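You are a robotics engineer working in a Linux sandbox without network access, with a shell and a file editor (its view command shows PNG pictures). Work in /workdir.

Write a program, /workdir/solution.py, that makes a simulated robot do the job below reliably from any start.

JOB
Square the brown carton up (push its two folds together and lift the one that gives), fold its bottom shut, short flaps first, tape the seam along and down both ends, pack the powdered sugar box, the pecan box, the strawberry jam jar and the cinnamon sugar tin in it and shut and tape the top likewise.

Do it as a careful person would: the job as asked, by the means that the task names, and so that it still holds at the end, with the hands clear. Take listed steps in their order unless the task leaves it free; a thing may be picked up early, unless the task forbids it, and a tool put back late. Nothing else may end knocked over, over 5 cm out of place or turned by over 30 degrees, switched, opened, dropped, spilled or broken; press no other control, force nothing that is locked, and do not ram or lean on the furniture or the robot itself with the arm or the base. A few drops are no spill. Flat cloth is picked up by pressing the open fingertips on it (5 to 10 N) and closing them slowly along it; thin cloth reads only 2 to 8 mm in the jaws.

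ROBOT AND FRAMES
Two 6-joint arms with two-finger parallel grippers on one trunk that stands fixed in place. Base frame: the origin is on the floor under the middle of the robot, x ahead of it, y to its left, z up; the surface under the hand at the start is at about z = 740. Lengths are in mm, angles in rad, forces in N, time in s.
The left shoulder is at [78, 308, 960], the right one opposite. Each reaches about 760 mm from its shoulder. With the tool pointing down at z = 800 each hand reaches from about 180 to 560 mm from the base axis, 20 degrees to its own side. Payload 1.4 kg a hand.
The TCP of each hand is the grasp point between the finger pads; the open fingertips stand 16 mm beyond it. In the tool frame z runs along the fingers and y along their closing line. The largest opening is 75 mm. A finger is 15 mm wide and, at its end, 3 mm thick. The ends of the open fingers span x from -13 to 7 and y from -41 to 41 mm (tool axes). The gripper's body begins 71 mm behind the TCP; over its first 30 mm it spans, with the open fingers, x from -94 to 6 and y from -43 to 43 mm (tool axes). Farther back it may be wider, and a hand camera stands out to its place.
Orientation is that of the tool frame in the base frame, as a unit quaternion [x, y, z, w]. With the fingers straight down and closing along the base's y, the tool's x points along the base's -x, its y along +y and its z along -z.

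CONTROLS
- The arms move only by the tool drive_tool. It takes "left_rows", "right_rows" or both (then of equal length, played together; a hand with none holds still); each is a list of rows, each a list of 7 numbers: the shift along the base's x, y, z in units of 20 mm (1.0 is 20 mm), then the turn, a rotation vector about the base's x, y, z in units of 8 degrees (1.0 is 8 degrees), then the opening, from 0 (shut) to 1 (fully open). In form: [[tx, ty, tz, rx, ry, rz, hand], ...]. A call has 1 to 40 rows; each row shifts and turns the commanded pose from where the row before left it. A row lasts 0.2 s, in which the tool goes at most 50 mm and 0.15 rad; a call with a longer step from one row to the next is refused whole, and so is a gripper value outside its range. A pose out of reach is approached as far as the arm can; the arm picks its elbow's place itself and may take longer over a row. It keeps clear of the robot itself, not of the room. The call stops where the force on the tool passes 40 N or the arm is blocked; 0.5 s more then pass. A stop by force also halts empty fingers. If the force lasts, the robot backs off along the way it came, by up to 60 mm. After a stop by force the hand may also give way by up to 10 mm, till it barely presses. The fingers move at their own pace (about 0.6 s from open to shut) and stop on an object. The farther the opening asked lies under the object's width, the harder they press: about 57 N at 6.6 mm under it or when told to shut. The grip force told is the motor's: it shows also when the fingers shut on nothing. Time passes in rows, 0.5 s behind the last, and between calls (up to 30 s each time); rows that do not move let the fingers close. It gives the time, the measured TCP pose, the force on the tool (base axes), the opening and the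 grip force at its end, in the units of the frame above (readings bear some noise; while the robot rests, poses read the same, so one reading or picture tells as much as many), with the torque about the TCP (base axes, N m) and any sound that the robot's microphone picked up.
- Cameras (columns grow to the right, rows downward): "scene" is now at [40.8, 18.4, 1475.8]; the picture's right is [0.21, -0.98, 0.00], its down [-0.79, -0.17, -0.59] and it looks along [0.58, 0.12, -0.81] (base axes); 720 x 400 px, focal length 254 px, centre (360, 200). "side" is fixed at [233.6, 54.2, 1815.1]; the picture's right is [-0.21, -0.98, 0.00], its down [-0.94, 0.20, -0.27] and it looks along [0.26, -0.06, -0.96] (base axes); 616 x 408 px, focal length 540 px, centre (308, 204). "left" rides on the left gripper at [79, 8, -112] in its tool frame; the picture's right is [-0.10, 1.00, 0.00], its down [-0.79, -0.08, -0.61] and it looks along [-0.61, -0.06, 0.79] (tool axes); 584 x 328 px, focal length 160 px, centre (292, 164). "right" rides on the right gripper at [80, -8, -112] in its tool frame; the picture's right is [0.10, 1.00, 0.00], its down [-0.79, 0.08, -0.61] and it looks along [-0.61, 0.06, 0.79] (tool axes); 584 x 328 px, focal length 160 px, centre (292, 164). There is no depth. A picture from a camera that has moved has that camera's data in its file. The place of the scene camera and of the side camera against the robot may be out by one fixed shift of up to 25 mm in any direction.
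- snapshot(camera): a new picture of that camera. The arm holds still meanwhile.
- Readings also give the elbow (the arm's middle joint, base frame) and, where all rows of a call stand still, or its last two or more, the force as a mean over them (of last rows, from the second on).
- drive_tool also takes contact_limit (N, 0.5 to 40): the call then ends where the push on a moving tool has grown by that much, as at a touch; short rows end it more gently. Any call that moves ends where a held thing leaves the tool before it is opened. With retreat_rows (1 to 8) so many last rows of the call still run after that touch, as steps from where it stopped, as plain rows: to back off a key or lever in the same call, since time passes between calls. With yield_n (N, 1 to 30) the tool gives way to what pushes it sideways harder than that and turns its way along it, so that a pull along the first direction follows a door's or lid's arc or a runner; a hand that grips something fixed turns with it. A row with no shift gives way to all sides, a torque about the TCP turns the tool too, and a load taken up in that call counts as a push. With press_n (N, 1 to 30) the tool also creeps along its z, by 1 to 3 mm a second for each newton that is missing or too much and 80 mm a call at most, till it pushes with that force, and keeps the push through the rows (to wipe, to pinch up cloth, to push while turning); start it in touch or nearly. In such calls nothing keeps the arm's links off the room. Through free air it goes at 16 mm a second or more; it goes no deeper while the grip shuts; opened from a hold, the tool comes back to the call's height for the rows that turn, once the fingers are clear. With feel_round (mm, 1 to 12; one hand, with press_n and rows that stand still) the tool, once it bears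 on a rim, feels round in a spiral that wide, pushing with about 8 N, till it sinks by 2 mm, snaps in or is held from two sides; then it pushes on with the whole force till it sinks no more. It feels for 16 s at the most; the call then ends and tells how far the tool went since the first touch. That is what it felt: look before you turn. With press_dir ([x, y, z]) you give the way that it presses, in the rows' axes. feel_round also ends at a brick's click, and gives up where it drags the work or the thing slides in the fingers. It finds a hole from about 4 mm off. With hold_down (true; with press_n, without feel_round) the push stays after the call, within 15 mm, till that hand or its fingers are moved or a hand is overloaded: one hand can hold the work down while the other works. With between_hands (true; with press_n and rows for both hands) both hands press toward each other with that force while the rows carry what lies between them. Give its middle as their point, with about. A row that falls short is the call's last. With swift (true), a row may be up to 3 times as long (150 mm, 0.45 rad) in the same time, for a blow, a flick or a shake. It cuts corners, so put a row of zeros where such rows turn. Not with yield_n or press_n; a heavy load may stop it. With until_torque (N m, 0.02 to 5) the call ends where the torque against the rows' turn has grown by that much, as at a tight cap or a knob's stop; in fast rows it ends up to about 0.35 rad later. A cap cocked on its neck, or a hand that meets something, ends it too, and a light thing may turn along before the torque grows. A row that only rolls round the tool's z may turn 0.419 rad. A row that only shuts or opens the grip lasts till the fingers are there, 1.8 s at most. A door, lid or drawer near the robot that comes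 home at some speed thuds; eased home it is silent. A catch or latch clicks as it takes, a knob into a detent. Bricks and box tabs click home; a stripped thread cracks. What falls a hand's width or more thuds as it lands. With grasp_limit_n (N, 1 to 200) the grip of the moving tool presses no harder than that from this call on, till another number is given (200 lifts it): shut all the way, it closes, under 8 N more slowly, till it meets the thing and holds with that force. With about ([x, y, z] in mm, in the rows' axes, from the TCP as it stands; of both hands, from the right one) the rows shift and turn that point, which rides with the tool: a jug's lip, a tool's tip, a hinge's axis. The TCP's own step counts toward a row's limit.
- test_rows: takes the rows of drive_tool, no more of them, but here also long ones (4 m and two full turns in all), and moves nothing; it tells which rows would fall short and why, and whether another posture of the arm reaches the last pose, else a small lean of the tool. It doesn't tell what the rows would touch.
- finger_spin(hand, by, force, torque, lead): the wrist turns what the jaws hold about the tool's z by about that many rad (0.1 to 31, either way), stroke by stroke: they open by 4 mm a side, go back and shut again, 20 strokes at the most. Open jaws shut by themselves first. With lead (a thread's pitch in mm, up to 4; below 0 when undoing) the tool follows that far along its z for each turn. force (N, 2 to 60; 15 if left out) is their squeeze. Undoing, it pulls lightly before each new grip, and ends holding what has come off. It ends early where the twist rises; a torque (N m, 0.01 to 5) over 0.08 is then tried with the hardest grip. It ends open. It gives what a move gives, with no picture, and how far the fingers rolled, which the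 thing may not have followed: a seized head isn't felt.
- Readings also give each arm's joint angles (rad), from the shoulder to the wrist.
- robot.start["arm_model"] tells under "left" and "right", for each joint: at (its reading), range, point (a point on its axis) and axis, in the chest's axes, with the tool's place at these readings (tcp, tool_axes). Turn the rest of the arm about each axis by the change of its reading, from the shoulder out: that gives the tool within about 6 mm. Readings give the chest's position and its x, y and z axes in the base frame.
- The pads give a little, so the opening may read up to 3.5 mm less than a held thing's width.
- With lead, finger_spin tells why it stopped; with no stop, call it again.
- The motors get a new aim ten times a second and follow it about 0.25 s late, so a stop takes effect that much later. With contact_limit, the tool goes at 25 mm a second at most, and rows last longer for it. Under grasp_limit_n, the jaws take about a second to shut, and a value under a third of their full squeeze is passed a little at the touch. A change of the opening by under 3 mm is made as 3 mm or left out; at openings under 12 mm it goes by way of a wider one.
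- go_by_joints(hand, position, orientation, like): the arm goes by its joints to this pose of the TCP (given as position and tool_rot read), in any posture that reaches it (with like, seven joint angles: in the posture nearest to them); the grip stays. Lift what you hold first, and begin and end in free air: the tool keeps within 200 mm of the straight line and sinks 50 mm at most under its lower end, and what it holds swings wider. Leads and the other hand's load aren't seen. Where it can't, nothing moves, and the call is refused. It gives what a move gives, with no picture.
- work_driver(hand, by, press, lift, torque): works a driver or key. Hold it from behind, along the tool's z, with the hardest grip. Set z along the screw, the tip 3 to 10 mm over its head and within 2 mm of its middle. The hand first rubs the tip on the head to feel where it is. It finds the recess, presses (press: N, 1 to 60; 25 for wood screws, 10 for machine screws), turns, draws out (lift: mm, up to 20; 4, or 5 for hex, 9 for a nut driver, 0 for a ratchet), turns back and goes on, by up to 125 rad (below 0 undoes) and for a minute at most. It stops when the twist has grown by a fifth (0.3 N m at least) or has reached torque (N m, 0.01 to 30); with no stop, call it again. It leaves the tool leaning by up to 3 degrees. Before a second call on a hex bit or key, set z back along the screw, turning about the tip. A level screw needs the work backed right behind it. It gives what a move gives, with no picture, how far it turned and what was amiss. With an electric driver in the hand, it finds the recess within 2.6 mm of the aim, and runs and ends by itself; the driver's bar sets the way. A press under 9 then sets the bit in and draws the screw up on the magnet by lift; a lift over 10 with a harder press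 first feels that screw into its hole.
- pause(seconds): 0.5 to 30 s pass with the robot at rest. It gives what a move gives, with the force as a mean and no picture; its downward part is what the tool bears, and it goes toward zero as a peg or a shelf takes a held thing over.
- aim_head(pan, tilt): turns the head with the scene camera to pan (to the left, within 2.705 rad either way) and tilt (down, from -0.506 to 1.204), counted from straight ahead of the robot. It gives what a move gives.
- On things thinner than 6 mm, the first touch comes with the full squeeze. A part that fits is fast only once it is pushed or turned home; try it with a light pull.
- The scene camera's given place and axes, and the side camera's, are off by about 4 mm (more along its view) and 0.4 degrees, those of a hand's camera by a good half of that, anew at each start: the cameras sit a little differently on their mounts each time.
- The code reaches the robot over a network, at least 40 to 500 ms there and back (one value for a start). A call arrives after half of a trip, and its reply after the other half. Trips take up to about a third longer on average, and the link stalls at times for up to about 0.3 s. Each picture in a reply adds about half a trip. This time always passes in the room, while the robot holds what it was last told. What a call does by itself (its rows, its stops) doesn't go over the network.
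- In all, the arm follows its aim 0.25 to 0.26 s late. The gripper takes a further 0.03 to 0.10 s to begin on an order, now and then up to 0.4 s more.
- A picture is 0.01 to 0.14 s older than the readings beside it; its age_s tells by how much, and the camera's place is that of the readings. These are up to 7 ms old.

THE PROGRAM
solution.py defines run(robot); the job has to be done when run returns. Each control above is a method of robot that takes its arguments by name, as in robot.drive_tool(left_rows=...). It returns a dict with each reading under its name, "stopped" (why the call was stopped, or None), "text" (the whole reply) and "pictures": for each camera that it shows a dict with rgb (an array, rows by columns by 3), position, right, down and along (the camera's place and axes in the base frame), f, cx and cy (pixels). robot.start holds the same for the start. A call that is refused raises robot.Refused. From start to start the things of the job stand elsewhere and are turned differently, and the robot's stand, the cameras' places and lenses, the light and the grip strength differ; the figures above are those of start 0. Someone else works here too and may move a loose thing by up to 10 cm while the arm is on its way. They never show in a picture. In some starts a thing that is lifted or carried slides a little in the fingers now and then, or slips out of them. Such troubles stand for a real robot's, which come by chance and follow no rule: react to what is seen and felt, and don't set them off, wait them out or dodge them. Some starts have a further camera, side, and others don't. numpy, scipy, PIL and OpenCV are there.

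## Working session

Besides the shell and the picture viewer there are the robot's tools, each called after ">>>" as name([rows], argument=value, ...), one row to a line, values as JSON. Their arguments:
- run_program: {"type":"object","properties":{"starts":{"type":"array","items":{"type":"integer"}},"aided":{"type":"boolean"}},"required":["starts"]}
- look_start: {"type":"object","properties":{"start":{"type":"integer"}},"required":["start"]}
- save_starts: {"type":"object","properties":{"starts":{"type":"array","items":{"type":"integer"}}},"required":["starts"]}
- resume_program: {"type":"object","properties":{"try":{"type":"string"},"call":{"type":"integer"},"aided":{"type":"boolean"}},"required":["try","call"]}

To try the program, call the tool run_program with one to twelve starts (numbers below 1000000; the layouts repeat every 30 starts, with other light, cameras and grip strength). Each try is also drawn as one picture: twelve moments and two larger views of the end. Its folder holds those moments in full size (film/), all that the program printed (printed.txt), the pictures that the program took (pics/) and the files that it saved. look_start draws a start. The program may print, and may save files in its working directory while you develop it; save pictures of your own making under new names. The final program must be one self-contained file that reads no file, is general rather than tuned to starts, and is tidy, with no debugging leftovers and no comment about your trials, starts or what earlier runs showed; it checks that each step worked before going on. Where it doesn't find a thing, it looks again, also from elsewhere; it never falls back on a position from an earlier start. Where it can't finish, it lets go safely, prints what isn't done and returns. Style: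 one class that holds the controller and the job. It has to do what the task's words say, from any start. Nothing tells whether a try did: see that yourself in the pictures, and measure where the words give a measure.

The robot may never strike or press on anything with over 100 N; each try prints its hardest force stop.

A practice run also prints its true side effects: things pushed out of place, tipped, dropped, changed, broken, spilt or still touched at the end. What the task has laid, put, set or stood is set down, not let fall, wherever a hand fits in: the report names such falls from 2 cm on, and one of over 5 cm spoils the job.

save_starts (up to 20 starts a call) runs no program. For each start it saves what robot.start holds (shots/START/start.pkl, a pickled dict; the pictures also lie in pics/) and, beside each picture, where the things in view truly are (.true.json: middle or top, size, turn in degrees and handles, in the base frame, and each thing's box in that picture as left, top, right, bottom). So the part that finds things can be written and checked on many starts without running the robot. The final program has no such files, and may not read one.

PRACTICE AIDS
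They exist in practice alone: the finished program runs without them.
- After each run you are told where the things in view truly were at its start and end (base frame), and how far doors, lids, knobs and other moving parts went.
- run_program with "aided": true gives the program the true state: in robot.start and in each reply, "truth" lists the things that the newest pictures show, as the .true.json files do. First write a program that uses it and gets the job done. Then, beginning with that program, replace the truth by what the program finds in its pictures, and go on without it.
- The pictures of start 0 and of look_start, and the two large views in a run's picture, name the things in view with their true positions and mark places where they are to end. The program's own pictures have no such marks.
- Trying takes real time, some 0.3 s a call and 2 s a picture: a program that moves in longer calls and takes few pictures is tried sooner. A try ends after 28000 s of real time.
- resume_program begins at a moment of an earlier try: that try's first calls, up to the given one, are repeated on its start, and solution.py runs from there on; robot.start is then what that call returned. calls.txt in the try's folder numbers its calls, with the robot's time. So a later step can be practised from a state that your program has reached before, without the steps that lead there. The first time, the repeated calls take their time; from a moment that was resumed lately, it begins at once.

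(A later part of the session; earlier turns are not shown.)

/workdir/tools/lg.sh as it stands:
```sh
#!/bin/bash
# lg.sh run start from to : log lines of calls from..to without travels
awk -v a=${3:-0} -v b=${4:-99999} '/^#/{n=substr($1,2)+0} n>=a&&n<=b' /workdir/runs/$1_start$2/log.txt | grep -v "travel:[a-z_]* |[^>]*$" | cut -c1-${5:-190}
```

View /workdir/view/a.png

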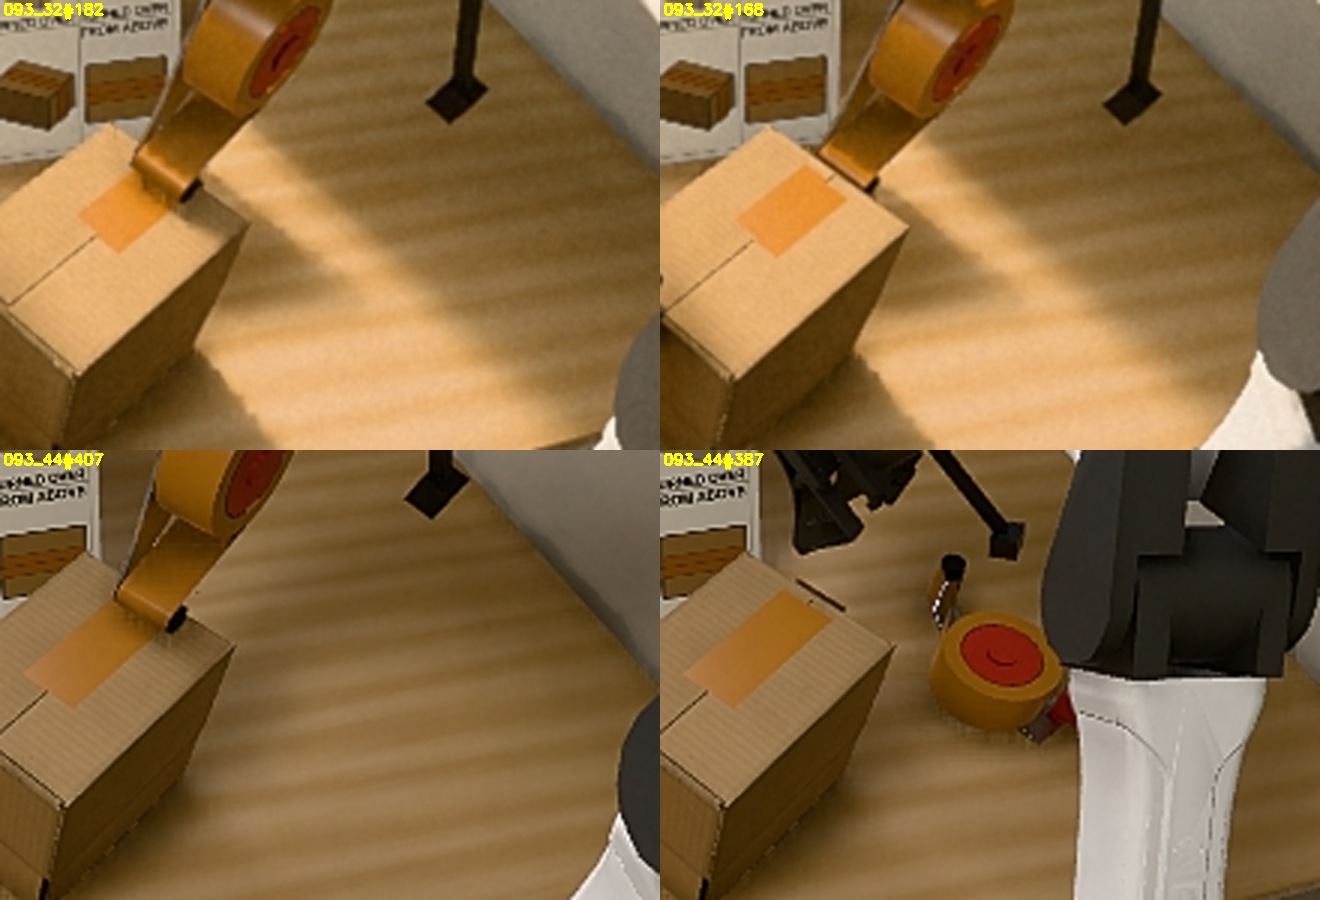

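```bash
cd /workdir; tools/lg.sh 093 38 547 560 200; echo; tools/lg.sh 093 44 564 600 200; echo;  tools/lg.sh 093 47 527 540 200
```

```text
#548 take_gun:6 r(418,-160,75) e(-2,-1,6) F(0,0,1) w75 | c 418,-236,126 yaw -66 th 89 
  #552 find r tape  0.74 (15,-2,1,2)
#553 take_gun:9 r(429,-157,42) e(4,1,13) F(-1,0,0) w75 | c 418,-236,126 yaw -66 th 89 
#554 take_gun:12 r(429,-157,42) e(4,1,13) F(-1,0,0) w22 | c 418,-236,126 yaw -66 th 89 
#555 take_gun:19 l(-660,201,260) e(-3,2,10) F(1,2,-6) w0 r(426,-147,-42) e(14,16,-16) F(-7,-4,-3) w0 R(484,23,-148) | c 418,-236,126 yaw -66 th 89   >>stopped in row 7 (right hand): the held thing lef
!! TROUBLE stopped in row 7 (right hand): the held thing left the tool; the commanded pose is now the measured one
#556 let_go:withdraw r(421,-176,235) e(3,1,10) F(0,0,-1) w0 | c 418,-236,126 yaw -66 th 89 
  #558 look s61 err(8,9,1,-1) n=84/90 f=92/90
== tape the bottom 8 (call 558)
  #561 look s58 r79 r(201,58,159)d(0,1,-2) err(8,9,1,-1) 
   tape scene {} ....#######.
   tape scene {'end': -1} ...
   tape right {'end': 1} ###
  #566 find r tape  0.64 (13,-1,0,1)

#565 take_gun:6 r(287,-205,67) e(-1,0,-2) F(0,0,0) w75 | c 435,-222,126 yaw -59 th 90 
  #566 find r tape  0.65 (-1,-8,-1,-2)
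#567 take_gun:9 r(288,-205,25) e(-3,-1,-4) F(1,1,-1) w75 | c 435,-222,126 yaw -59 th 90 
#568 take_gun:12 r(290,-204,25) e(-1,-1,-4) F(0,0,0) w22 | c 435,-222,126 yaw -59 th 90 
#569 take_gun:19 l(-631,252,262) e(-3,-2,13) F(1,2,-7) w0 r(291,-193,-67) e(15,14,-41) F(-9,-6,0) w0 R(360,-20,-151) | c 435,-222,126 yaw -59 th 90   >>stopped in row 6 (right hand): the held thing le
!! TROUBLE stopped in row 6 (right hand): the held thing left the tool; the commanded pose is now the measured one
#570 let_go:withdraw r(286,-222,203) e(1,0,3) F(0,0,0) w0 | c 435,-222,126 yaw -59 th 90 
  #572 look s54 err(6,-2,0,-1) n=78/90 f=91/90

#528 take_gun:6 r(401,-208,69) e(0,-3,0) F(0,0,0) w75 | c 435,-219,126 yaw -58 th 90 
  #532 find r tape  0.61 (0,-7,0,0)
#533 take_gun:9 r(409,-204,36) e(3,1,7) F(0,0,0) w75 | c 435,-219,126 yaw -58 th 90 
#534 take_gun:12 r(410,-204,36) e(4,1,7) F(0,0,0) w22 | c 435,-219,126 yaw -58 th 90 
#535 take_gun:19 l(-619,259,261) e(-5,-2,11) F(1,2,-6) w0 r(407,-194,-57) e(16,14,-31) F(-8,-4,-2) w0 R(470,-23,-149) | c 435,-219,126 yaw -58 th 90   >>stopped in row 6 (right hand): the held thing l
!! TROUBLE stopped in row 6 (right hand): the held thing left the tool; the commanded pose is now the measured one
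#536 let_go:withdraw r(399,-222,211) e(0,1,1) F(0,0,0) w0 | c 435,-219,126 yaw -58 th 90 
  #538 look s59 err(1,1,0,-1) n=84/90 f=91/90
== tape the bottom 8 (call 538)
  #541 look s56 r75 r(203,60,162)d(3,3,-1) err(1,1,0,-1) 
   tape scene {} ###########.
   tape scene {'end': -1} ###
   tape right {'end': 1} ###
  #544 find r tape  0.67 (0,-7,0,1)
```

```bash
cd /workdir; cat src/h_pack.py; tools/lg.sh 093 47 597 800 210
```

```text
    # ------------------------------------------------------------------ packing

    @staticmethod
    def on_thing(thing, rot, up=0.):
        """The open fingertips round the top of a thing, or so far over it."""
        return way(thing.foot + UP * (thing.size[2] - 11 + up), rot, TIP, min(OPEN, thing.size[0] + 22), ZERO)

    def choose_take(self, thing, blocks):
        """The right hand on a thing, tilted as it has to be inside the carton."""
        inward = atan2(*(self.arm['right'].base - thing.foot)[1::-1])
        cameras = [inward + by for by in (80, -80, 100, -100, 50, -50)] if thing.disc else [thing.yaw + 90, thing.yaw - 90]
        options = ((None, [self.on_thing(thing, tool(camera, 14, camera), up) for up in (0, 60)]) for camera in cameras)
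        return self.choose('right', options, blocks, bare=0, enough=10)

    def relay_places(self, thing, blocks):
        """The thing as it would stand at free places on the table or the tray, with the right hand's rate there."""
        tray, places = self.thing_block(self.tray), []
        others = [part for part in blocks[1:] if not np.allclose(part[0], tray[0])]
        grid = product(np.arange(self.edge + 40, 480, 14), range(-130, 101, 14))
        for x, y in sorted(grid, key=lambda place: math.dist(place, (375, -20))):
            inside = np.abs((vec(x, y, 0) - tray[0]) @ tray[1])[:2].max() < 100
            for yaw in (0,) if thing.disc else range(0, 180, 20):
                there = changed(thing, foot=vec(x, y, TABLE + 4 * inside), yaw=yaw)
                rim = there.foot + UP * 3 + thing.size * np.array([(a, b, 0) for a in (-.5, 0, .5) for b in (-.5, 0, .5)]) @ rot_z(yaw).T
                free = 90 - np.abs((rim - tray[0]) @ tray[1]).max() if inside else self.gaps(rim, [tray]).min() - 10
                if min(free, self.gaps(rim, others).min() - 12, rim[:, 0].min() - self.edge - 15) > 0:
                    places.append((self.choose_take(there, blocks)[0], there))
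            if sum(worth >= 10 for worth, _ in places) > 40:
                break
        return sorted(places, key=lambda place: -min(10, place[0]))[:60]

    def choose_relay(self, thing, blocks):
        """The left hand's grasp of a thing, as upright as can be, and where it sets it for the right one."""
        outward = atan2(*(thing.foot - self.arm['left'].base)[1::-1])
        cameras = [outward + by for by in (180, 150, -150, 120, -120)] if thing.disc else [thing.yaw + 90, thing.yaw - 90]
        places, best = self.relay_places(thing, blocks), (-1e9, None, None)
        for tilt, square in ((0, 1), (12, 1), (22, 1), (12, 0), (30, 1), (38, 1), (22, 0), (30, 0)):
            for camera in cameras:
                rot = tool(camera + 180 * (cos(camera - outward) < 0) if square else outward, tilt, camera)
                grasp = self.rate('left', [self.on_thing(thing, rot, up) for up in (0, 60)], blocks, 0, best[0])
                for (taken, there), half in product(places, range(0, 360, 40 if thing.disc else 180)):
                    if min(grasp, taken) > best[0] and best[0] < 10:
                        there = changed(there, yaw=there.yaw + half)
                        ways = [self.on_thing(there, self.set_down(rot, there.yaw - thing.yaw), up) for up in (0, 60)]
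                        worth = min(grasp, taken, self.rate('left', ways, blocks, 0, best[0]))
                        best = max(best, (worth, rot, there), key=lambda option: option[0])
        return best

    @staticmethod
    def set_down(rot, turn):
        """A grasp's axes, turned, and tipped so that the thing, which the jaws have aligned, stands level."""
        return rot_z(turn) @ turned(np.cross(rot[:, 1], unit(rot[:, 1] * (1, 1, 0))) * 58) @ rot

    def choose_thing(self, things):
        """The first thing that can well be taken, the hand and its axes for it, and where the left one sets it."""
        best = (-1e9,)
        for thing in things:
            blocks = self.room(but=thing)
            worth, _, ways = self.choose_take(thing, blocks)
            options = [(worth + 3, thing, 'right', ways[0].rot, None)]
            if worth < 5:
                worth, rot, there = self.choose_relay(thing, blocks)
                options.append((worth, thing, 'left', rot, there))
            best = max(best, *options, key=lambda option: option[0])
            if best[0] >= 8:
                break
        return best[1:]

    def pick(self, thing, hand, rot):
        """Comes down over a thing, looking twice, grips it lightly and lifts it."""
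        low = self.on_thing(thing, rot)
        self.travel(hand, moved(low, UP * 60))
        for up, reach, slack in ((60, 130, 35), (22, 50, 14)):
            self.go(8, **{hand: moved(low, UP * up)})
            yaw = thing.yaw
            if self.look_at(thing, hand, reach) > slack:
                raise Trouble(f'the {thing.name} has been moved')
            low = self.on_thing(thing, rot_z(thing.yaw - yaw) @ low.rot)
        self.go(6, **{hand: [moved(low, UP * 20), low]})
        self.settle(hand)
        self.go(rows=7, squeeze=20, **{hand: way(grip=0)})
        if abs(self.width(hand) + 1.5 - thing.size[0]) > 6:
            raise Trouble(f'the fingers have missed the {thing.name}')
        thing.held, thing.grasp = hand, low.rot
        self.load(hand, [self.thing_block(thing)], (1.2, thing.foot))
        self.go(10, **{hand: moved(low, UP * 60, grip=0)})

    def relay(self, thing):
        """Sets down what the left hand holds, within the right one's reach."""
        low = self.on_thing(thing.relay, self.set_down(thing.grasp, thing.relay.yaw - thing.yaw))
        self.travel('left', moved(low, UP * 50, grip=0), 25)
        self.go(8, left=moved(low, UP * 14, grip=0))
        self.settle('left')
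        self.go(3, left=[moved(low, -3 * UP, grip=0), way(force=-2 * UP)])
        self.load('left')
        thing.held, thing.foot, thing.yaw = None, thing.relay.foot, thing.relay.yaw
        self.go(rows=4, left=way(grip=low.grip, force=ZERO))
        self.go(12, left=moved(low, UP * 60))
        self.park('left')

    def in_carton(self, thing, high, share, grip=0.):
        """The right fingertips over a thing's place in the carton, gone this share of the way to its row.

        Only the gripper's body enters the carton: its camera and its wrist stay above the flaps.
        """
        x, y, lean, tilt = (40, -25, -4, 12) if thing.disc else (47, 36, 15, 16)
        camera = 90 - 90 * thing.end
        rot = rot_x(lean * share + np.interp(high, (140, 235), (0, 12))) @ tool(camera, tilt, camera)
        return way(self.at(x * thing.end, y * share, high), rot_z(self.carton.yaw) @ rot, TIP, grip)

    def stow(self, thing):
        """Stands what the right hand holds in its corner of the carton."""
        self.travel('right', self.in_carton(thing, 235, 0), 25)
        self.go(8, right=self.in_carton(thing, 190, 0))
        self.line_up(right=self.in_carton(thing, 190, 0))
        low, loose = 48 if thing.disc else 43, thing.size[0] + 11
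        self.go(7, right=[self.in_carton(thing, *stop) for stop in ((180, 0), (115, 0), (85, 1))])
        self.go(4, right=self.in_carton(thing, low + 12, 1))
        self.go(4, right=self.in_carton(thing, low, 1))
        if self.where('right')[2] > TABLE + low + 15:
            raise Trouble(f'the {thing.name} does not come down in the carton')
        self.load('right')
        thing.held, thing.done, thing.foot = None, True, self.where('right') * (1, 1, 0) + UP * (TABLE + 7)
        self.go(rows=4, right=self.in_carton(thing, low, .9, loose))
        self.go(7, right=[self.in_carton(thing, *stop, loose) for stop in ((70, .85), (110, 0), (215, 0))])
        self.find(self.picture('right'), thing, thing.foot, 40)

    def pack(self):
        """Takes a thing one stage on: into the carton, or first within the right hand's reach."""
        thing = next((thing for thing in self.things if thing.held), None)
        if not thing:
            self.centre_open()
            self.park(*HANDS)
            things = next(filter(None, map(self.find_things, self.glances())), None)
            self.face_work()
            if not things:
                raise Trouble('a thing to be packed does not show')
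            thing, hand, rot, there = self.choose_thing(things)
            thing.relay = there
            self.pick(thing, hand, rot)
        if thing.held == 'left':
            self.relay(thing)
        else:
            self.stow(thing)
#600 pick:5 l(-239,347,89) e(5,0,0) F(0,1,-2) w72 sugar(-242,341,22) h4,36 | c 434,-225,58 yaw -58 th 90 
  #602 find l powde 0.72 (-3,5,-1,-2)
#603 pick:5 l(-247,340,51) e(1,0,0) F(0,0,-1) w72 sugar(-242,341,22) h4,36 | c 434,-225,58 yaw -58 th 90 
  #604 find l powde 0.70 (-3,2,-1,-3)
#605 pick:10 l(-245,337,28) e(0,-3,-1) F(0,0,0) w72 sugar(-242,341,22) h4,36 | c 434,-225,58 yaw -58 th 90 
#609 pick:12 l(-245,338,26) e(0,-1,-3) F(0,0,1) w48 sugar(-242,341,22) h4,36 | c 434,-225,58 yaw -58 th 90 
#610 pick:17 l(-245,339,91) e(0,0,2) F(0,0,-1) w48 sugar(-242,340,84) h66,36 | c 434,-225,58 yaw -58 th 90 
#612 relay:4 l(-198,70,41) e(2,-1,2) F(0,0,0) w48 sugar(-196,74,32) h14,37 | c 434,-225,58 yaw -58 th 90 
#615 relay:6 l(-198,71,27) e(1,0,5) F(1,0,-4) w48 sugar(-197,73,19) h0,37 | c 434,-225,58 yaw -58 th 90 
#616 relay:9 l(-206,68,18) e(-6,-3,-4) F(0,0,2) w72 sugar(-197,73,18) h0,36 | c 434,-225,58 yaw -58 th 90 
#617 relay:10 l(-202,71,85) e(-2,0,0) F(0,0,0) w72 sugar(-197,73,18) h0,36 | c 434,-225,58 yaw -58 th 90 
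== pack the things 1 (call 618)
   chosen powdered sugar box (395,-17,740) right None of 4
#621 pick:5 r(-199,73,80) e(-1,-2,-5) F(1,0,-1) w72 sugar(-197,73,18) h0,36 | c 434,-225,58 yaw -58 th 90 
  #623 find r powde 0.82 (-3,1,-1,-1)
#624 pick:5 r(-199,72,49) e(0,0,2) F(0,0,-1) w72 sugar(-197,73,18) h0,36 | c 434,-225,58 yaw -58 th 90 
  #625 find r powde 0.81 (-5,3,0,-2)
#626 pick:10 r(-201,72,27) e(1,1,2) F(0,0,0) w72 sugar(-197,73,18) h0,36 | c 434,-225,58 yaw -58 th 90 
#627 pick:12 r(-200,70,23) e(2,-1,-2) F(0,0,1) w49 sugar(-196,72,18) h0,36 | c 434,-225,58 yaw -58 th 90 
#628 pick:17 r(-199,72,87) e(2,1,2) F(0,0,-1) w49 sugar(-197,74,79) h61,36 | c 434,-225,58 yaw -58 th 90 
#631 stow:3 r(-46,0,191) e(1,0,1) F(-1,0,-2) w49 sugar(-41,-2,183) h162,42 | c 434,-225,58 yaw -58 th 90 
  #634 look s64 r58 r(-50,-3,191)d(-4,-2,1) err(1,1,0,-1) 
#636 stow:6 r(-46,34,87) e(1,-2,2) F(-1,1,-2) w49 sugar(-40,36,77) h54,47 | c 437,-224,58 yaw -57 th 90 
#637 stow:7 r(-46,36,57) e(1,0,2) F(-1,1,-2) w49 sugar(-40,38,50) h26,48 | c 438,-224,58 yaw -57 th 90 
#638 stow:8 r(-46,35,45) e(1,-1,2) F(-1,1,-2) w49 sugar(-40,38,38) h14,48 | c 438,-224,58 yaw -57 th 90 
#639 stow:13 r(-47,31,43) e(0,-1,0) F(-1,0,-1) w61 sugar(-39,43,25) h7,37 | c 443,-222,58 yaw -54 th 90 
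#640 stow:14 r(-49,-2,215) e(-2,-2,0) F(0,0,0) w61 sugar(-39,43,25) h7,37 | c 443,-222,58 yaw -54 th 90 
  #641 find r powde 0.68 (2,3,-4,0)
== pack the things 2 (call 641)
   chosen pecan box (560,76,744) left (376,-18,740) of 3
#645 pick:5 l(-189,261,84) e(2,-2,-1) F(0,0,0) w72 pecan(-191,259,20) h4,32 | c 443,-222,58 yaw -54 th 90 
  #647 find l pecan 0.55 (-3,4,-1,-3)
#648 pick:5 l(-198,259,45) e(-2,0,-2) F(0,0,1) w72 pecan(-191,259,20) h4,32 | c 443,-222,58 yaw -54 th 90 
  #652 find l pecan 0.50 (-4,3,0,-4)
#653 pick:10 l(-194,259,28) e(1,1,3) F(0,0,0) w72 pecan(-191,259,20) h4,32 | c 443,-222,58 yaw -54 th 90 
#656 pick:12 l(-192,261,28) e(3,3,3) F(0,0,-1) w46 pecan(-191,261,20) h4,32 | c 443,-222,58 yaw -54 th 90 
#657 pick:17 l(-196,259,88) e(-1,1,3) F(0,0,-1) w46 pecan(-196,258,81) h65,32 | c 443,-222,58 yaw -54 th 90 
#658 travel:relay l(-205,57,73) e(2,-1,2) F(-1,0,1) w23 r(127,-205,248) e(0,-2,-2) F(-1,0,1) w61 pecan(-212,67,16) h0,32 | c 443,-222,58 yaw -54 th 90   >>stopped in row 13 (left hand): the held thing left the 
#659 travel:relay l(-205,57,73) e(2,-1,2) F(-1,0,1) w0 r(127,-205,248) e(0,-2,-2) F(-1,0,1) w61 pecan(-212,67,16) h0,32 | c 443,-222,58 yaw -54 th 90   >>stopped in row 1 (left hand): the held thing left the to
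!! TROUBLE stopped in row 1 (left hand): the held thing left the tool; the commanded pose is now the measured one
#660 let_go:withdraw l(-227,69,159) e(-1,-1,0) F(0,0,0) w0 pecan(-212,67,16) h0,32 | c 443,-222,58 yaw -54 th 90 
  #662 look s62 err(0,0,0,-1) l=120/-1 r=-2/0 n=1/0 f=0/0
== pack the things 3 (call 662)
#665 take_ends:3 l(-130,0,80) e(-1,0,1) F(0,0,0) w0 r(129,0,77) e(0,0,-2) F(0,0,0) w75 pecan(-210,72,16) h0,32 | c 443,-222,58 yaw -54 th 90 
  #669 look s61 l50 r63 l(-130,-1,79)d(0,0,0) r(131,1,78)d(3,1,0) err(1,1,-1,0) l=121/-1
#670 take_ends:5 l(-107,-1,77) e(-3,-1,-2) F(2,0,-1) w0 r(106,-1,78) e(2,-1,-1) F(-1,0,-1) w75 pecan(-212,70,16) h0,32 | c 443,-222,58 yaw -54 th 90 
#671 take_ends:6 l(-105,0,80) e(-1,0,1) F(5,0,0) w0 r(103,-1,78) e(-1,-1,-1) F(-5,0,0) w74 pecan(-212,70,16) h0,32 | c 443,-222,58 yaw -54 th 90 
#672 centre_open:6 l(-105,1,77) e(-1,1,-2) F(4,0,0) w0 r(106,2,79) e(2,2,-1) F(-5,-1,0) w74 pecan(-215,58,16) h0,32 | c 436,-224,58 yaw -60 th 90 
#673 leave_ends:1 l(-108,1,73) e(-4,1,-6) F(0,0,0) w0 r(110,2,79) e(6,2,0) F(-1,0,0) w75 pecan(-215,58,16) h0,32 | c 436,-224,58 yaw -60 th 90 
#674 leave_ends:2 l(-139,-39,129) e(0,1,-1) F(-2,-1,2) w0 r(138,-40,128) e(0,0,-2) F(0,0,0) w75 pecan(-215,58,16) h0,32 | c 436,-224,58 yaw -60 th 90 
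  #677 look s62 err(0,0,0,-1) l=124/-1
   chosen pecan box (381,-7,740) right None of 3
#680 pick:5 r(-217,59,74) e(-2,-2,-7) F(1,-1,-1) w70 pecan(-213,60,16) h0,32 | c 436,-224,58 yaw -60 th 90 
  #684 find r pecan 0.79 (-6,1,-2,-1)
#685 pick:5 r(-218,55,42) e(-1,0,-1) F(0,0,0) w70 pecan(-156,82,16) h0,32 | c 436,-224,58 yaw -60 th 90 
  #689 find r pecan 0.56 (-6,1,-1,-2)
!! TROUBLE the pecan box has been moved
#690 let_go:withdraw r(-251,122,108) e(-24,64,-20) F(1,0,-5) w70 pecan(-156,82,16) h0,32 | c 436,-224,58 yaw -60 th 90 
  #692 look s63 err(0,0,0,-1) l=124/-1 r=-2/0 n=1/0 f=0/0
== pack the things 4 (call 692)
   chosen pecan box (431,-45,740) left (376,-18,740) of 3
#695 pick:5 l(-156,81,81) e(1,-4,0) F(-1,1,3) w70 pecan(-156,82,16) h0,32 | c 436,-224,58 yaw -60 th 90 
  #698 find l pecan 0.80 (-4,1,-1,-1)
#699 pick:5 l(-158,80,45) e(1,1,2) F(0,0,-1) w70 pecan(-156,82,16) h0,32 | c 436,-224,58 yaw -60 th 90 
  #701 find l pecan 0.79 (-6,-2,-1,-1)
#702 pick:10 l(-157,78,24) e(1,2,3) F(1,0,-2) w70 pecan(-156,82,16) h0,32 | c 436,-224,58 yaw -60 th 90 
#704 pick:12 l(-159,77,19) e(-1,1,-2) F(-1,0,1) w47 pecan(-157,80,16) h0,32 | c 436,-224,58 yaw -60 th 90 
#705 pick:17 l(-157,76,84) e(1,0,3) F(0,0,-1) w47 pecan(-156,78,80) h64,32 | c 436,-224,58 yaw -60 th 90 
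#707 relay:4 l(-206,50,38) e(2,0,3) F(0,0,0) w47 pecan(-204,55,36) h19,33 | c 436,-224,58 yaw -60 th 90 
#709 relay:6 l(-209,49,18) e(-1,-2,0) F(0,0,-1) w47 pecan(-206,54,16) h0,32 | c 436,-224,58 yaw -60 th 90 
#710 relay:9 l(-211,49,17) e(-3,-2,-1) F(0,0,1) w70 pecan(-206,53,16) h0,32 | c 436,-224,58 yaw -60 th 90 
#711 relay:10 l(-210,50,81) e(-2,0,0) F(0,0,0) w70 pecan(-206,53,16) h0,32 | c 436,-224,58 yaw -60 th 90 
== pack the things 5 (call 712)
   chosen pecan box (380,-15,740) right None of 3
#715 pick:5 r(-210,53,77) e(-2,-2,-4) F(1,0,-1) w70 pecan(-206,53,16) h0,32 | c 436,-224,58 yaw -60 th 90 
  #718 find r pecan 0.77 (-4,2,-1,-1)
#719 pick:5 r(-212,51,43) e(-2,0,0) F(0,0,-1) w70 pecan(-206,53,16) h0,32 | c 436,-224,58 yaw -60 th 90 
  #720 find r pecan 0.67 (-8,3,-1,-2)
#721 pick:10 r(-214,48,21) e(-1,0,0) F(0,0,1) w70 pecan(-206,53,16) h0,32 | c 436,-224,58 yaw -60 th 90 
#722 pick:12 r(-214,47,20) e(-1,-1,-1) F(0,0,1) w47 pecan(-207,51,16) h0,32 | c 436,-224,58 yaw -60 th 90 
#723 pick:17 r(-212,48,84) e(1,0,3) F(0,0,-1) w47 pecan(-208,52,77) h61,32 | c 436,-224,58 yaw -60 th 90 
#725 stow:3 r(49,0,190) e(2,0,0) F(0,0,0) w47 pecan(47,-2,185) h165,39 | c 436,-224,58 yaw -60 th 90 
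  #729 look s60 r58 r(51,1,190)d(1,1,-1) err(-1,0,0,-1) l=124/-1
#730 stow:6 r(50,37,87) e(3,1,2) F(-1,-1,1) w47 pecan(45,36,83) h61,45 | c 436,-224,58 yaw -60 th 90 
#731 stow:7 r(49,37,58) e(2,1,2) F(-1,0,1) w47 pecan(45,39,48) h25,46 | c 436,-224,58 yaw -60 th 90 
#732 stow:8 r(49,38,45) e(2,2,2) F(-1,0,1) w47 pecan(45,39,35) h13,45 | c 436,-223,58 yaw -60 th 90 
#733 stow:13 r(48,31,43) e(1,-1,0) F(-1,0,1) w58 pecan(45,43,23) h7,33 | c 439,-219,58 yaw -62 th 90 
#734 stow:14 r(47,1,216) e(0,1,1) F(0,0,0) w58 pecan(45,43,23) h7,33 | c 439,-219,58 yaw -62 th 90 
  #735 find r pecan 0.63 (6,0,0,0)
== pack the things 6 (call 735)
   chosen cinnamon sugar tin (649,32,744) left (390,-18,740) of 2
#739 pick:5 l(-110,311,95) e(4,-2,2) F(0,0,-1) w75 tin(-116,308,24) h4,40 | c 439,-219,58 yaw -62 th 90 
  #743 find l cinna 0.51 (-6,7,0,-1)
#744 pick:5 l(-125,307,53) e(0,0,-2) F(1,1,-2) w75 tin(-116,308,24) h4,40 | c 439,-219,58 yaw -62 th 90 
  #748 find l cinna 0.37 (-8,6,0,-1)
#749 pick:10 l(-123,305,36) e(2,0,3) F(0,0,-1) w75 tin(-116,308,24) h4,40 | c 439,-219,58 yaw -62 th 90 
#751 pick:12 l(-124,304,32) e(1,-1,-1) F(0,0,0) w35 tin(-101,319,24) h4,40 | c 439,-219,58 yaw -62 th 90 
!! TROUBLE the fingers have missed the cinnamon sugar tin
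#752 withdraw:10 l(-124,301,29) e(0,-2,-3) F(-1,0,2) w55 tin(-101,320,24) h4,40 | c 439,-219,58 yaw -62 th 90 
#753 let_go:withdraw l(-159,277,104) e(-2,-1,-2) F(0,0,0) w55 tin(-101,320,24) h4,40 | c 439,-219,58 yaw -62 th 90 
  #755 look s60 err(0,0,0,-1) l=126/-1 r=-2/0 n=1/0 f=0/0
```

```bash
cd /workdir; cat dev/rep.py; tools/pn.py 2 1.2 - 093_47#743l 093_47#748l 093_47#652l 093_47#662s
```

```text
"""replay of pictures from runs >= 092: Rep(run).at(k) restores the program's state before picture k"""
import sys,glob,json,pickle,time
sys.path.insert(0,'/workdir/tools'); from pn import files
exec(''.join(open(f).read() for f in sorted(glob.glob('/workdir/src/*.py'))))
exec(open('/workdir/dev/aid.py').read().split('class Dev')[0])
def I(v): return '(' + ','.join(str(int(round(x))) for x in v) + ')'
class Rep(Packer):
    def __init__(s,run):
        s.S,s.F=files(run)
        class R: start=s.S[0]['reply']; Refused=KeyError
        super().__init__(R); s.run=run
    def index(s,n,cam='s'): return min((k for k in range(len(s.S)) if s.S[k]['cam'].startswith(cam)),key=lambda k:abs(s.S[k]['n']-n))
    def goto(s,k):
        s.k=k; s.__dict__.update(pickle.loads(s.S[k]['state'])); s.reply=s.S[k]['reply']; s.sh=s.S[k]; return s
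    def call(s,control,**kw):
        k=next(k for k in range(s.k,len(s.S)) if s.S[k]['cam']==kw['camera']); sh=s.S[k]
        return {'pictures':{sh['cam']:{**sh['pic'],'rgb':cv2.imread(s.F[k])[...,::-1]}}}
    def true(s):
        t=true_carton(s.sh['truth'],88); return t and as_record(t,s.carton)
    def err(s,c=None):
        c=c or s.carton; r=s.true(); return vec(*(rot_z(c.yaw).T@(c.foot-r.foot))[:2],wrap(c.yaw-r.yaw,180),c.shear-r.shear)
    def draw(s,view,plates,im=None,col=(0,255,0),sc=2):
        if im is None: im=cv2.resize(np.uint8(np.clip(np.exp(view.light)-DARK,0,255))[...,::-1],None,fx=sc,fy=sc)
        for p in s.contours(view,plates).pixels: cv2.circle(im,tuple(np.int32((p+.5)*sc)),1,col,-1)
        return im
```

View /workdir/view/a.png

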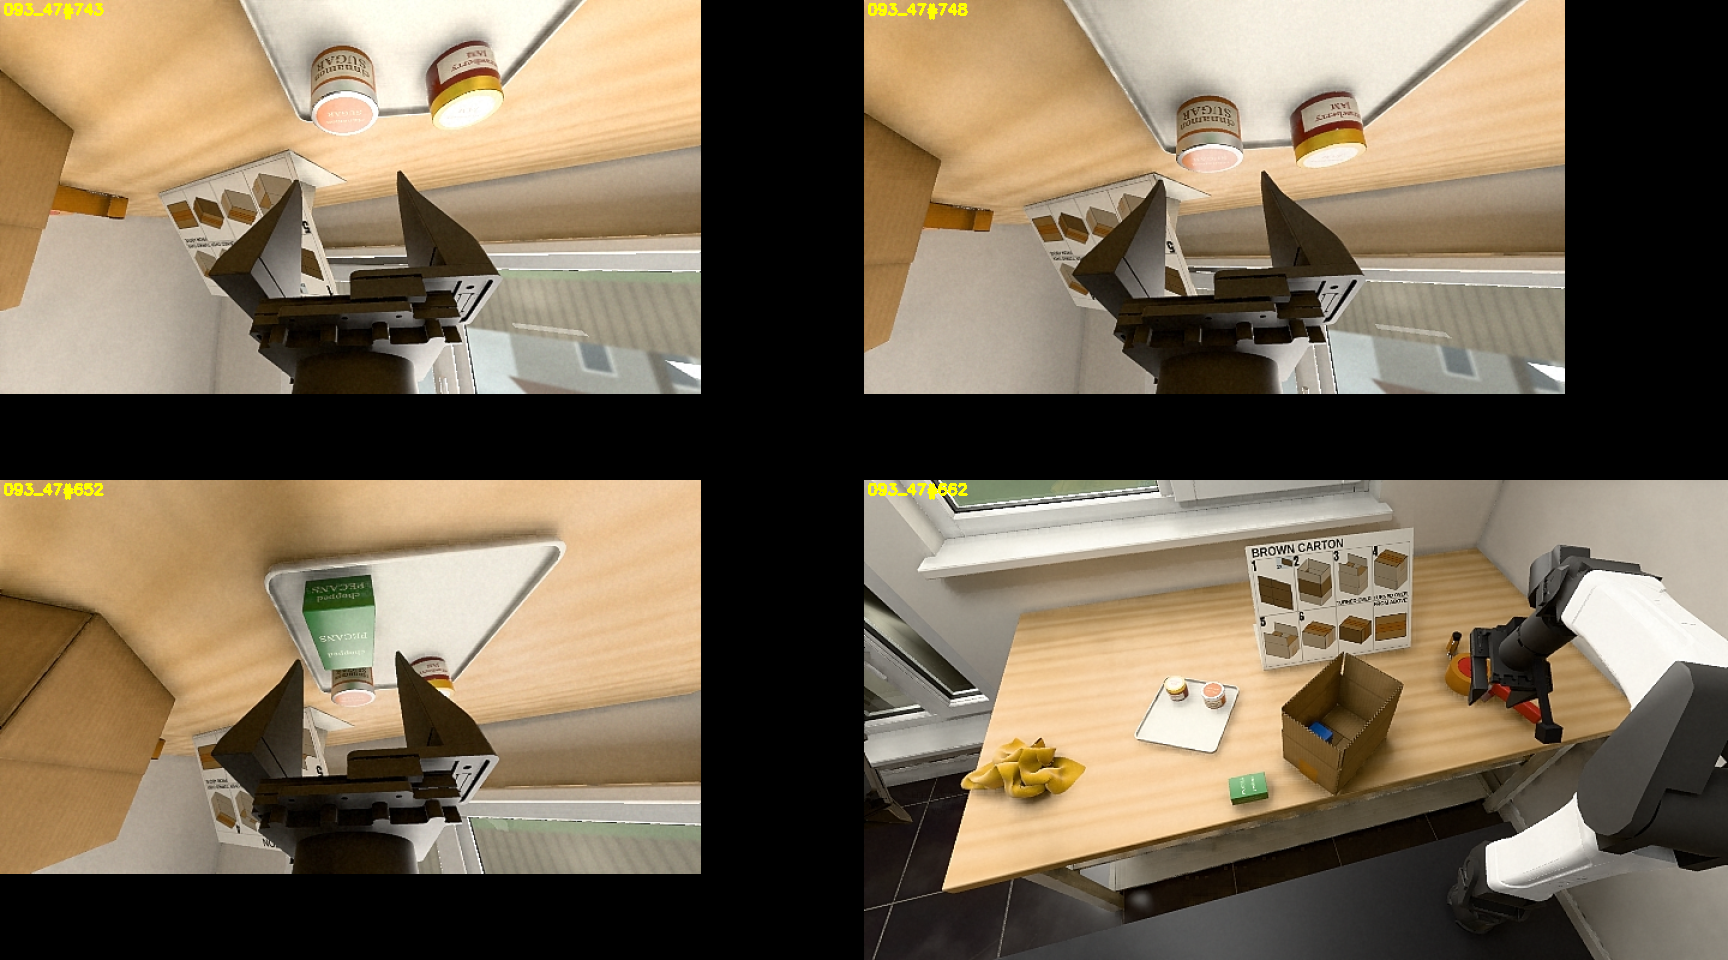

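```bash
cd /workdir; cat src/d_open.py
```

```text
    # ------------------------------------------------------------------ the carton's frame

    def at(self, x, y, z):
        """A point of the carton's frame, z above the table."""
        return self.carton.foot + rot_z(self.carton.yaw) @ vec(x, y, z)

    def along(self, x, y, z):
        return rot_z(self.carton.yaw) @ vec(x, y, z)

    def tool(self, heading, tilt, camera):
        """A tool's axes, with headings counted from the carton's X."""
        return rot_z(self.carton.yaw) @ tool(heading, tilt, camera)

    def astray(self, shift, turn):
        """Whether the carton is farther than this off the work spot."""
        return np.linalg.norm(self.carton.foot - self.spot.foot) > shift or abs(self.carton.yaw - self.spot.yaw) > turn

    def carton_blocks(self):
        carton, axes = self.carton, rot_z(self.carton.yaw)
        if carton.hinge:
            top = carton.hinge + 6 + FLAP * max(0, *map(cos, carton.flaps.values()))
            return [block(carton.foot, axes, (-104, -74, 0), (104, 74, top))]
        side, deep = axes @ rot_y(-carton.shear), 4 + 30 * sin(carton.shear)
        return [block(self.at(-102, 0, 4), side, (0, -127, -deep), (WIDTH, 127, 4)),
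                block(self.at(102, 0, 4), side, (0, -127, -4), (WIDTH, 127, deep)),
                block(self.at(-102, 0, 4) + side[:, 0] * WIDTH, axes, (0, -127, -deep), (LENGTH, 127, 4))]

    # ------------------------------------------------------------------ squaring up

    def choose_backstop(self):
        """The left fingertips on the table at the left fold, their edge as high as its crease."""
        blocks = self.room(carton=False)[1:] + [
            block(self.carton.foot, rot_z(self.carton.yaw), (-88, -127, 0), (100, 127, 150)),
            block(ZERO, LEVEL, (0, -900, 600), (1200, 900, TABLE - 10))]
        options = ((None, [way(self.at(x, 0, 0), self.tool(heading, tilt, heading + side), TIP, 0,
                               self.along(push, 0, -5)) for x, push in ((-120, 0), (-104, 18))])
                   for tilt, (heading, side) in product(
                       (44, 38, 50), ((20, -90), (35, -90), (5, -90), (50, -90), (-10, 90), (-25, 90))))
        return self.choose('left', options, blocks, enough=14)

    def on_fold(self, start, shear, force):
        """Carries the right fold from a waypoint on it to this shear; the hand rights itself on the way."""
        rise = self.along(cos(shear) - cos(start.shear), 0, sin(shear) - sin(start.shear)) * 140
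        righting = np.cross(start.rot[:, 2], self.tool(100, start.lean, 0)[:, 2])
        turn = unit(righting) * math.degrees(math.asin(np.linalg.norm(righting)))
        return moved(start, rise, rot=turned(turn * np.interp(shear, (65, 115), (0, 1))) @ start.rot,
                     force=self.along(force[0], 0, force[1]))

    def choose_pusher(self, wider=0):
        """The right fingers at the right fold: one on the table, the other as high as the crease."""
        shear = self.carton.shear

        def ways(tilt, heading, lean):
            grip = 8.6 / sin(tilt) - 6 + wider
            start = way(self.at(102 + 140 * cos(shear), 0, 3 + 140 * sin(shear)),
                        self.tool(heading, tilt, heading + 90), (4, grip / 2 + 1.5, 16), grip)
            start = moved(start, shear=shear, lean=lean)
            return [moved(start, self.along(20, 0, 0)), self.on_fold(start, shear + 8, (-22, 0)),
                    self.on_fold(start, 65, (-7, -3)), self.on_fold(start, 100, (-3, -10)),
                    self.on_fold(start, 135, (-2, -10))]

        options = ((option, ways(*option)) for option in product((30, 24, 36), (170, 150, 130, 115), (6, 16, 26)))
        return self.choose('right', options, self.room(carton=False)[1:], enough=12)

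    def flap_pinch(self, middle, axes, slant, x, back=0., dip=5., grip=0.):
        """The left fingers on the upper near flap of a tube with this middle and these axes."""
        rot = rot_z(slant) @ rot_y(dip) @ frame(vec(1, 0, 0), vec(0, 1, 0))
        return way(middle + axes @ (vec(x, -113, 72) - rot[:, 2] * back), axes @ rot, grip=grip)

    def choose_pinch(self):
        middle, axes = self.at(0, 0, 74), rot_z(self.carton.yaw)
        upright = self.spot.foot + UP * 127, rot_z(self.spot.yaw) @ rot_x(-90)
        options = (((slant, x, dip), [self.flap_pinch(middle, axes, slant, x, 85, dip + 3, 60),
                                      self.flap_pinch(middle, axes, slant, x, 0, dip),
                                      self.flap_pinch(*upright, slant, x, 0, 0)])
                   for dip, x, slant in product((5, 14), (-35, -55), (30, 38, 22, 46)))
        return self.choose('left', options, self.room(carton=False)[1:], enough=10)

    def outline(self):
        return np.array([self.at(x, y, 5) for x in range(-100, 241, 34) for y in range(-127, 128, 42)])

    def rate_place(self, floor):
        """How well the flat carton can be opened, bent over and stood up where it lies."""
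        leaning = np.array([self.at(-104 - z, y, z) for z in (10, 30, 50) for y in range(-127, 128, 32)])
        others = self.room(carton=False)[1:]
        worth = min(self.gaps(self.outline(), others).min() + 4, self.gaps(leaning, others).min() - 8,
                    min(self.at(-120, 0, 0)[0], self.at(272, 0, 0)[0]) - self.edge - 10,
                    self.carton.foot[0] - self.edge - 70, 34 - abs(self.carton.yaw + 86))
        for choice in (self.choose_pinch, self.choose_backstop, self.choose_pusher):
            if worth > floor:
                worth = min(worth, choice()[0])
        return worth

    def as_if(self, shift, turn, question, *arguments):
        """Answers a question about the carton as if it were shifted and turned."""
        home = self.carton
        self.carton = changed(home, foot=home.foot + shift, yaw=home.yaw + turn)
        answer = question(*arguments)
        self.carton = home
        return answer

    def slide_path(self, shift, turn):
        """The stops (shift, turn) of a slide that keeps the carton off other things, and its rate."""
        others, best = self.room(carton=False)[1:], (-1e9, None)
        now = min(10, self.gaps(self.outline(), others).min())
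        for via in (shift / 2, shift * vec(1, 0, 0), shift * vec(0, 1, 0)):
            for early in (turn / 2, 0, turn):
                stops = np.array([(0, 0, 0, 0), (*via, early), (*shift, turn)])
                places = np.vstack([np.linspace(a, b, 5)[1:] for a, b in zip(stops, stops[1:])])
                outlines = np.vstack([self.as_if(p[:3], p[3], self.outline) for p in places])
                worth = self.gaps(outlines, others).min() - now + 15
                if worth > best[0]:
                    best = (worth, [(via, early), (shift, turn)])
                if worth >= 14:
                    return best
        return best

    def choose_press(self, hand, x, path):
        """Fingertips over the flat carton, on it, and on it at each stop of a slide."""
        spots = [self.as_if(*stop, self.at, x, -25, 6) for stop in [(ZERO, 0), *path]]
        heading = -45 if hand == 'left' else 10
        options = ((None, [way(p, tool(heading, tilt, heading + 180), TIP, 0)
                           for p in (spots[0] + UP * 40, *spots)]) for tilt in range(0, 49, 8))
        return self.choose(hand, options, self.room(carton=False)[1:], enough=12)

    def better_place(self):
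        """The shortest slide of the flat carton that leaves room and reach for both hands."""
        yaw, best = self.carton.yaw, (min(14, self.rate_place(-1e9)), None)
        turns = {0, *(wrap(goal - yaw) for goal in (-100, -88) if abs(goal - yaw) > 10)}
        moves = [(2.5 + math.hypot(x, y) / 50 + abs(turn) / 12, vec(x, y, 0), turn)
                 for x, y, turn in product(range(-125, 51, 25), range(-150, 126, 25), turns)]
        for cost, shift, turn in sorted(moves, key=lambda move: move[0]):
            if 14 - cost <= best[0]:
                break
            worth = min(14, self.as_if(shift, turn, self.rate_place, best[0] + cost))
            if worth - cost > best[0]:
                clear, path = self.slide_path(shift, turn)
                if min(worth, clear) - cost > best[0] and (not turn or self.choose_press('left', -55, path)[0] >= 8):
                    best = (min(worth, clear) - cost, path)
        return best[1]

    def slide_flat(self, path):
        """Slides the flat carton, under the fingertips, through stops (shift, turn)."""
        both = self.choose_press('left', -55, path)[0] >= 8
        plans = {hand: self.choose_press(hand, x, path)[2]
                 for hand, x in ({'left': -55, 'right': 150} if both else {'right': 60}).items()}
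        old, press, ways = self.carton, -4.5 * UP, {}
        self.line_up(**{hand: plan[0] for hand, plan in plans.items()})
        for hand, plan in plans.items():
            stops = [self.carried(w, old) for w in plan[1:]]
            ways[hand] = [stops[0], way(force=press)]
            for a, b in zip(stops, stops[1:]):
                slide = b.point - a.point
                ways[hand] += [way(force=press + 3.5 * slide / max(10, np.linalg.norm(slide))), b]
            ways[hand].append(way(force=press))
        self.go(8, **ways)
        self.carton = changed(self.carton, foot=self.carton.foot + path[-1][0], yaw=self.carton.yaw + path[-1][1])
        self.let_go(**{hand: UP * 50 for hand in plans})
        self.park(*plans)
        self.look()

    def skim(self, **moves):
        """Feels for the table with these hands (waypoint, shift), then skims over it by the shifts."""
        self.go(6, **{hand: [moved(w, -3 * UP, force=ZERO), way(force=-2.5 * UP)] for hand, (w, _) in moves.items()})
        level = {hand: moved(w, UP * (self.where(hand) - w.point)[2], force=ZERO) for hand, (w, _) in moves.items()}
        self.go(5, **{hand: [moved(w, UP * 2), moved(w, UP * 2 + moves[hand][1]),
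                             moved(w, moves[hand][1], force=-4 * UP)] for hand, w in level.items()})

    def push_folds(self, push, wider):
        """Pushes the two folds together, lifts the right one as it gives, and bends the tube over."""
        stop, pusher, old = moved(self.choose_backstop()[2][0], force=ZERO), self.choose_pusher(wider)[2][0], self.carton
        for up in (55, 22):
            self.line_up(left=moved(stop, UP * up), right=moved(pusher, UP * up))
            stop, pusher, old = self.carried(stop, old), self.carried(pusher, old), self.carton
        if pusher.shear < 12:
            self.skim(left=(stop, self.along(20, 0, 0)), right=(pusher, self.along(-26, 0, 0)))
        else:
            self.skim(left=(stop, self.along(18, 0, 0)))
            self.go(5, right=[moved(pusher, UP * 4), moved(pusher, self.along(-24, 0, 4))])

        def carry(*stages):
            """Takes the fold through (shear, push, press); tells how much it lags behind the last."""
            self.go(6, left=[way(force=self.along(.7 * push, 0, -5)) for _, push, _ in stages],
                    right=[self.on_fold(start, max(shear, start.shear), (-push, -press))
                           for shear, push, press in stages])
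            return (self.where('right') - self.aim('right').point) @ self.along(1, 0, 0)

        start = moved(pusher, self.along(-22, 0, 0))
        carry((0, 10 if pusher.shear < 12 else 5, 1))
        start = moved(start, self.where('right') - start.point)
        if start.shear < 12 and (carry((10, 10, 0), (10, push, 0), (10, push, 0)) < -30
                                 or carry((17, 15, 0), (25, 12, 1), (45, 8.5, 2)) > 10):
            carry((3, 7, 0))
        elif carry((60, 7, 3), (75, 6, 4), (90, 4.5, 6), (92, 3.5, 11)) > 22:
            carry((40, 0, 0))
        else:
            return self.bend_over(start, stop)
        self.let_go(left=self.along(-20, 0, 50), right=self.along(40, 0, 45))

    def bend_over(self, start, stop):
        """Presses the upright tube's corner far past square, so that it springs back to square."""
        start = moved(start, self.along(1, 0, 0) * ((self.where('right') - self.aim('right').point)
                                                    @ self.along(.5, 0, 0)))
        self.go(15, left=[way(force=ZERO), moved(stop, self.along(-10, 0, 70)),
                          moved(stop, self.along(-130, 0, 150))])
        self.go(7, right=[self.on_fold(start, shear, (push, -10))
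                          for shear, push in ((105, -3), (120, -2), (130, -1.5), (137, -1.5))])
        self.go(7, right=[self.on_fold(start, shear, (-1, -3)) for shear in (128, 115, 100)])
        self.let_go(right=self.along(15, 0, 50))

    def square_up(self):
        """Slides the flat carton to where both hands can work on it, and opens it to a square tube."""
        for _ in range(3):
            path = self.carton.shear < 12 and self.better_place()
            if not path:
                break
            self.slide_flat(path)
        self.push_folds(*((19, 0), (26, 0), (26, -4), (26, 4))[self.attempt % 4])
        self.park(*HANDS)
        self.carton.shear = 88
        self.look(shears=(2, 20, 35, 50, 65, 78))

    def pinch_flap(self):
        self.go(rows=4, left=way(grip=0), squeeze=200)
        if not .8 < self.width('left') < 7:
            raise Trouble('the left fingers have missed the flap')

    def stand_up(self):
        """Takes the lying carton by its upper near flap and stands it on the work spot, near end up."""
        def lying():
            return self.at(140 * cos(self.carton.shear), 0, 74), rot_z(self.carton.yaw)

        self.find_things(self.picture('scene'), 40)
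        self.choose_spot()
        hinge, (slant, x, dip) = HINGE_UPRIGHT if self.sealed else HINGE_INVERTED, self.choose_pinch()[1]
        self.line_up(left=self.flap_pinch(*lying(), slant, x, 85, dip + 3, 60))
        self.go(8, left=self.flap_pinch(*lying(), slant, x, 0, dip, 60))
        self.pinch_flap()
        middle, turn, tail, path = lying()[0], wrap(self.spot.yaw - self.carton.yaw), hinge - 51.5, []
        for u in np.linspace(0, 1, 7):
            tilted = rot_z(self.carton.yaw + turn * u) @ rot_x(-90 * u)
            place = middle + (self.spot.foot - middle) * u
            place[2] = TABLE + tail * sin(90 * u) + 74 * cos(90 * u) + 25
            path.append(self.flap_pinch(place, tilted, slant, x, 0, dip * (1 - u)))
        self.go(12, left=path)
        self.go(5, left=self.flap_pinch(self.spot.foot + UP * (tail + 5), tilted, slant, x, 0, 0))
        self.carton = changed(self.carton, foot=self.spot.foot, yaw=self.spot.yaw, shear=85, hinge=hinge)
        self.look(loose=True, anyhow=True)
        if not self.carton.hinge:
            raise Trouble('the carton does not stand')
        if self.astray(10, 4):
            held = self.aim('left')
            goal = self.as_if(self.spot.foot - self.carton.foot, self.spot.yaw - self.carton.yaw,
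                              self.carried, held, self.carton)
            self.go(5, left=[moved(held, UP * 22), moved(goal, UP * 22), goal])
            self.carton = changed(self.carton, foot=self.spot.foot, yaw=self.spot.yaw)
            self.look(loose=True)
        for _ in range(2):
            if self.carton.shear < 85:
                self.pull_square()
                self.look(loose=True)
        self.go(rows=4, left=way(grip=50))
        self.step('left', self.along(-50, 0, 60))
        self.park('left')
        self.look(anyhow=True)

    def pull_square(self):
        """While the left hand holds the far flap, the right one draws the near right corner past square."""
        top, x = self.carton.hinge + FLAP, 100 - 45 * cos(self.carton.shear)
        stops = [(x - 28, -38, top + 30), (x - 28, -38, top - 22), (132, -42, top - 22), (75, -40, top - 22),
                 (70, -38, top + 30)]
        options = ((None, [way(self.at(*stop), self.tool(heading, tilt, camera), TIP, 0) for stop in stops])
                   for tilt, heading, camera in product((15, 25, 35), (60, 90), (-60, -90, -120)))
        above, *ways = self.choose('right', options, self.hand_blocks('left'), enough=12)[2]
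        self.travel('right', above)
        self.go(6, right=ways)
        self.park('right')
```

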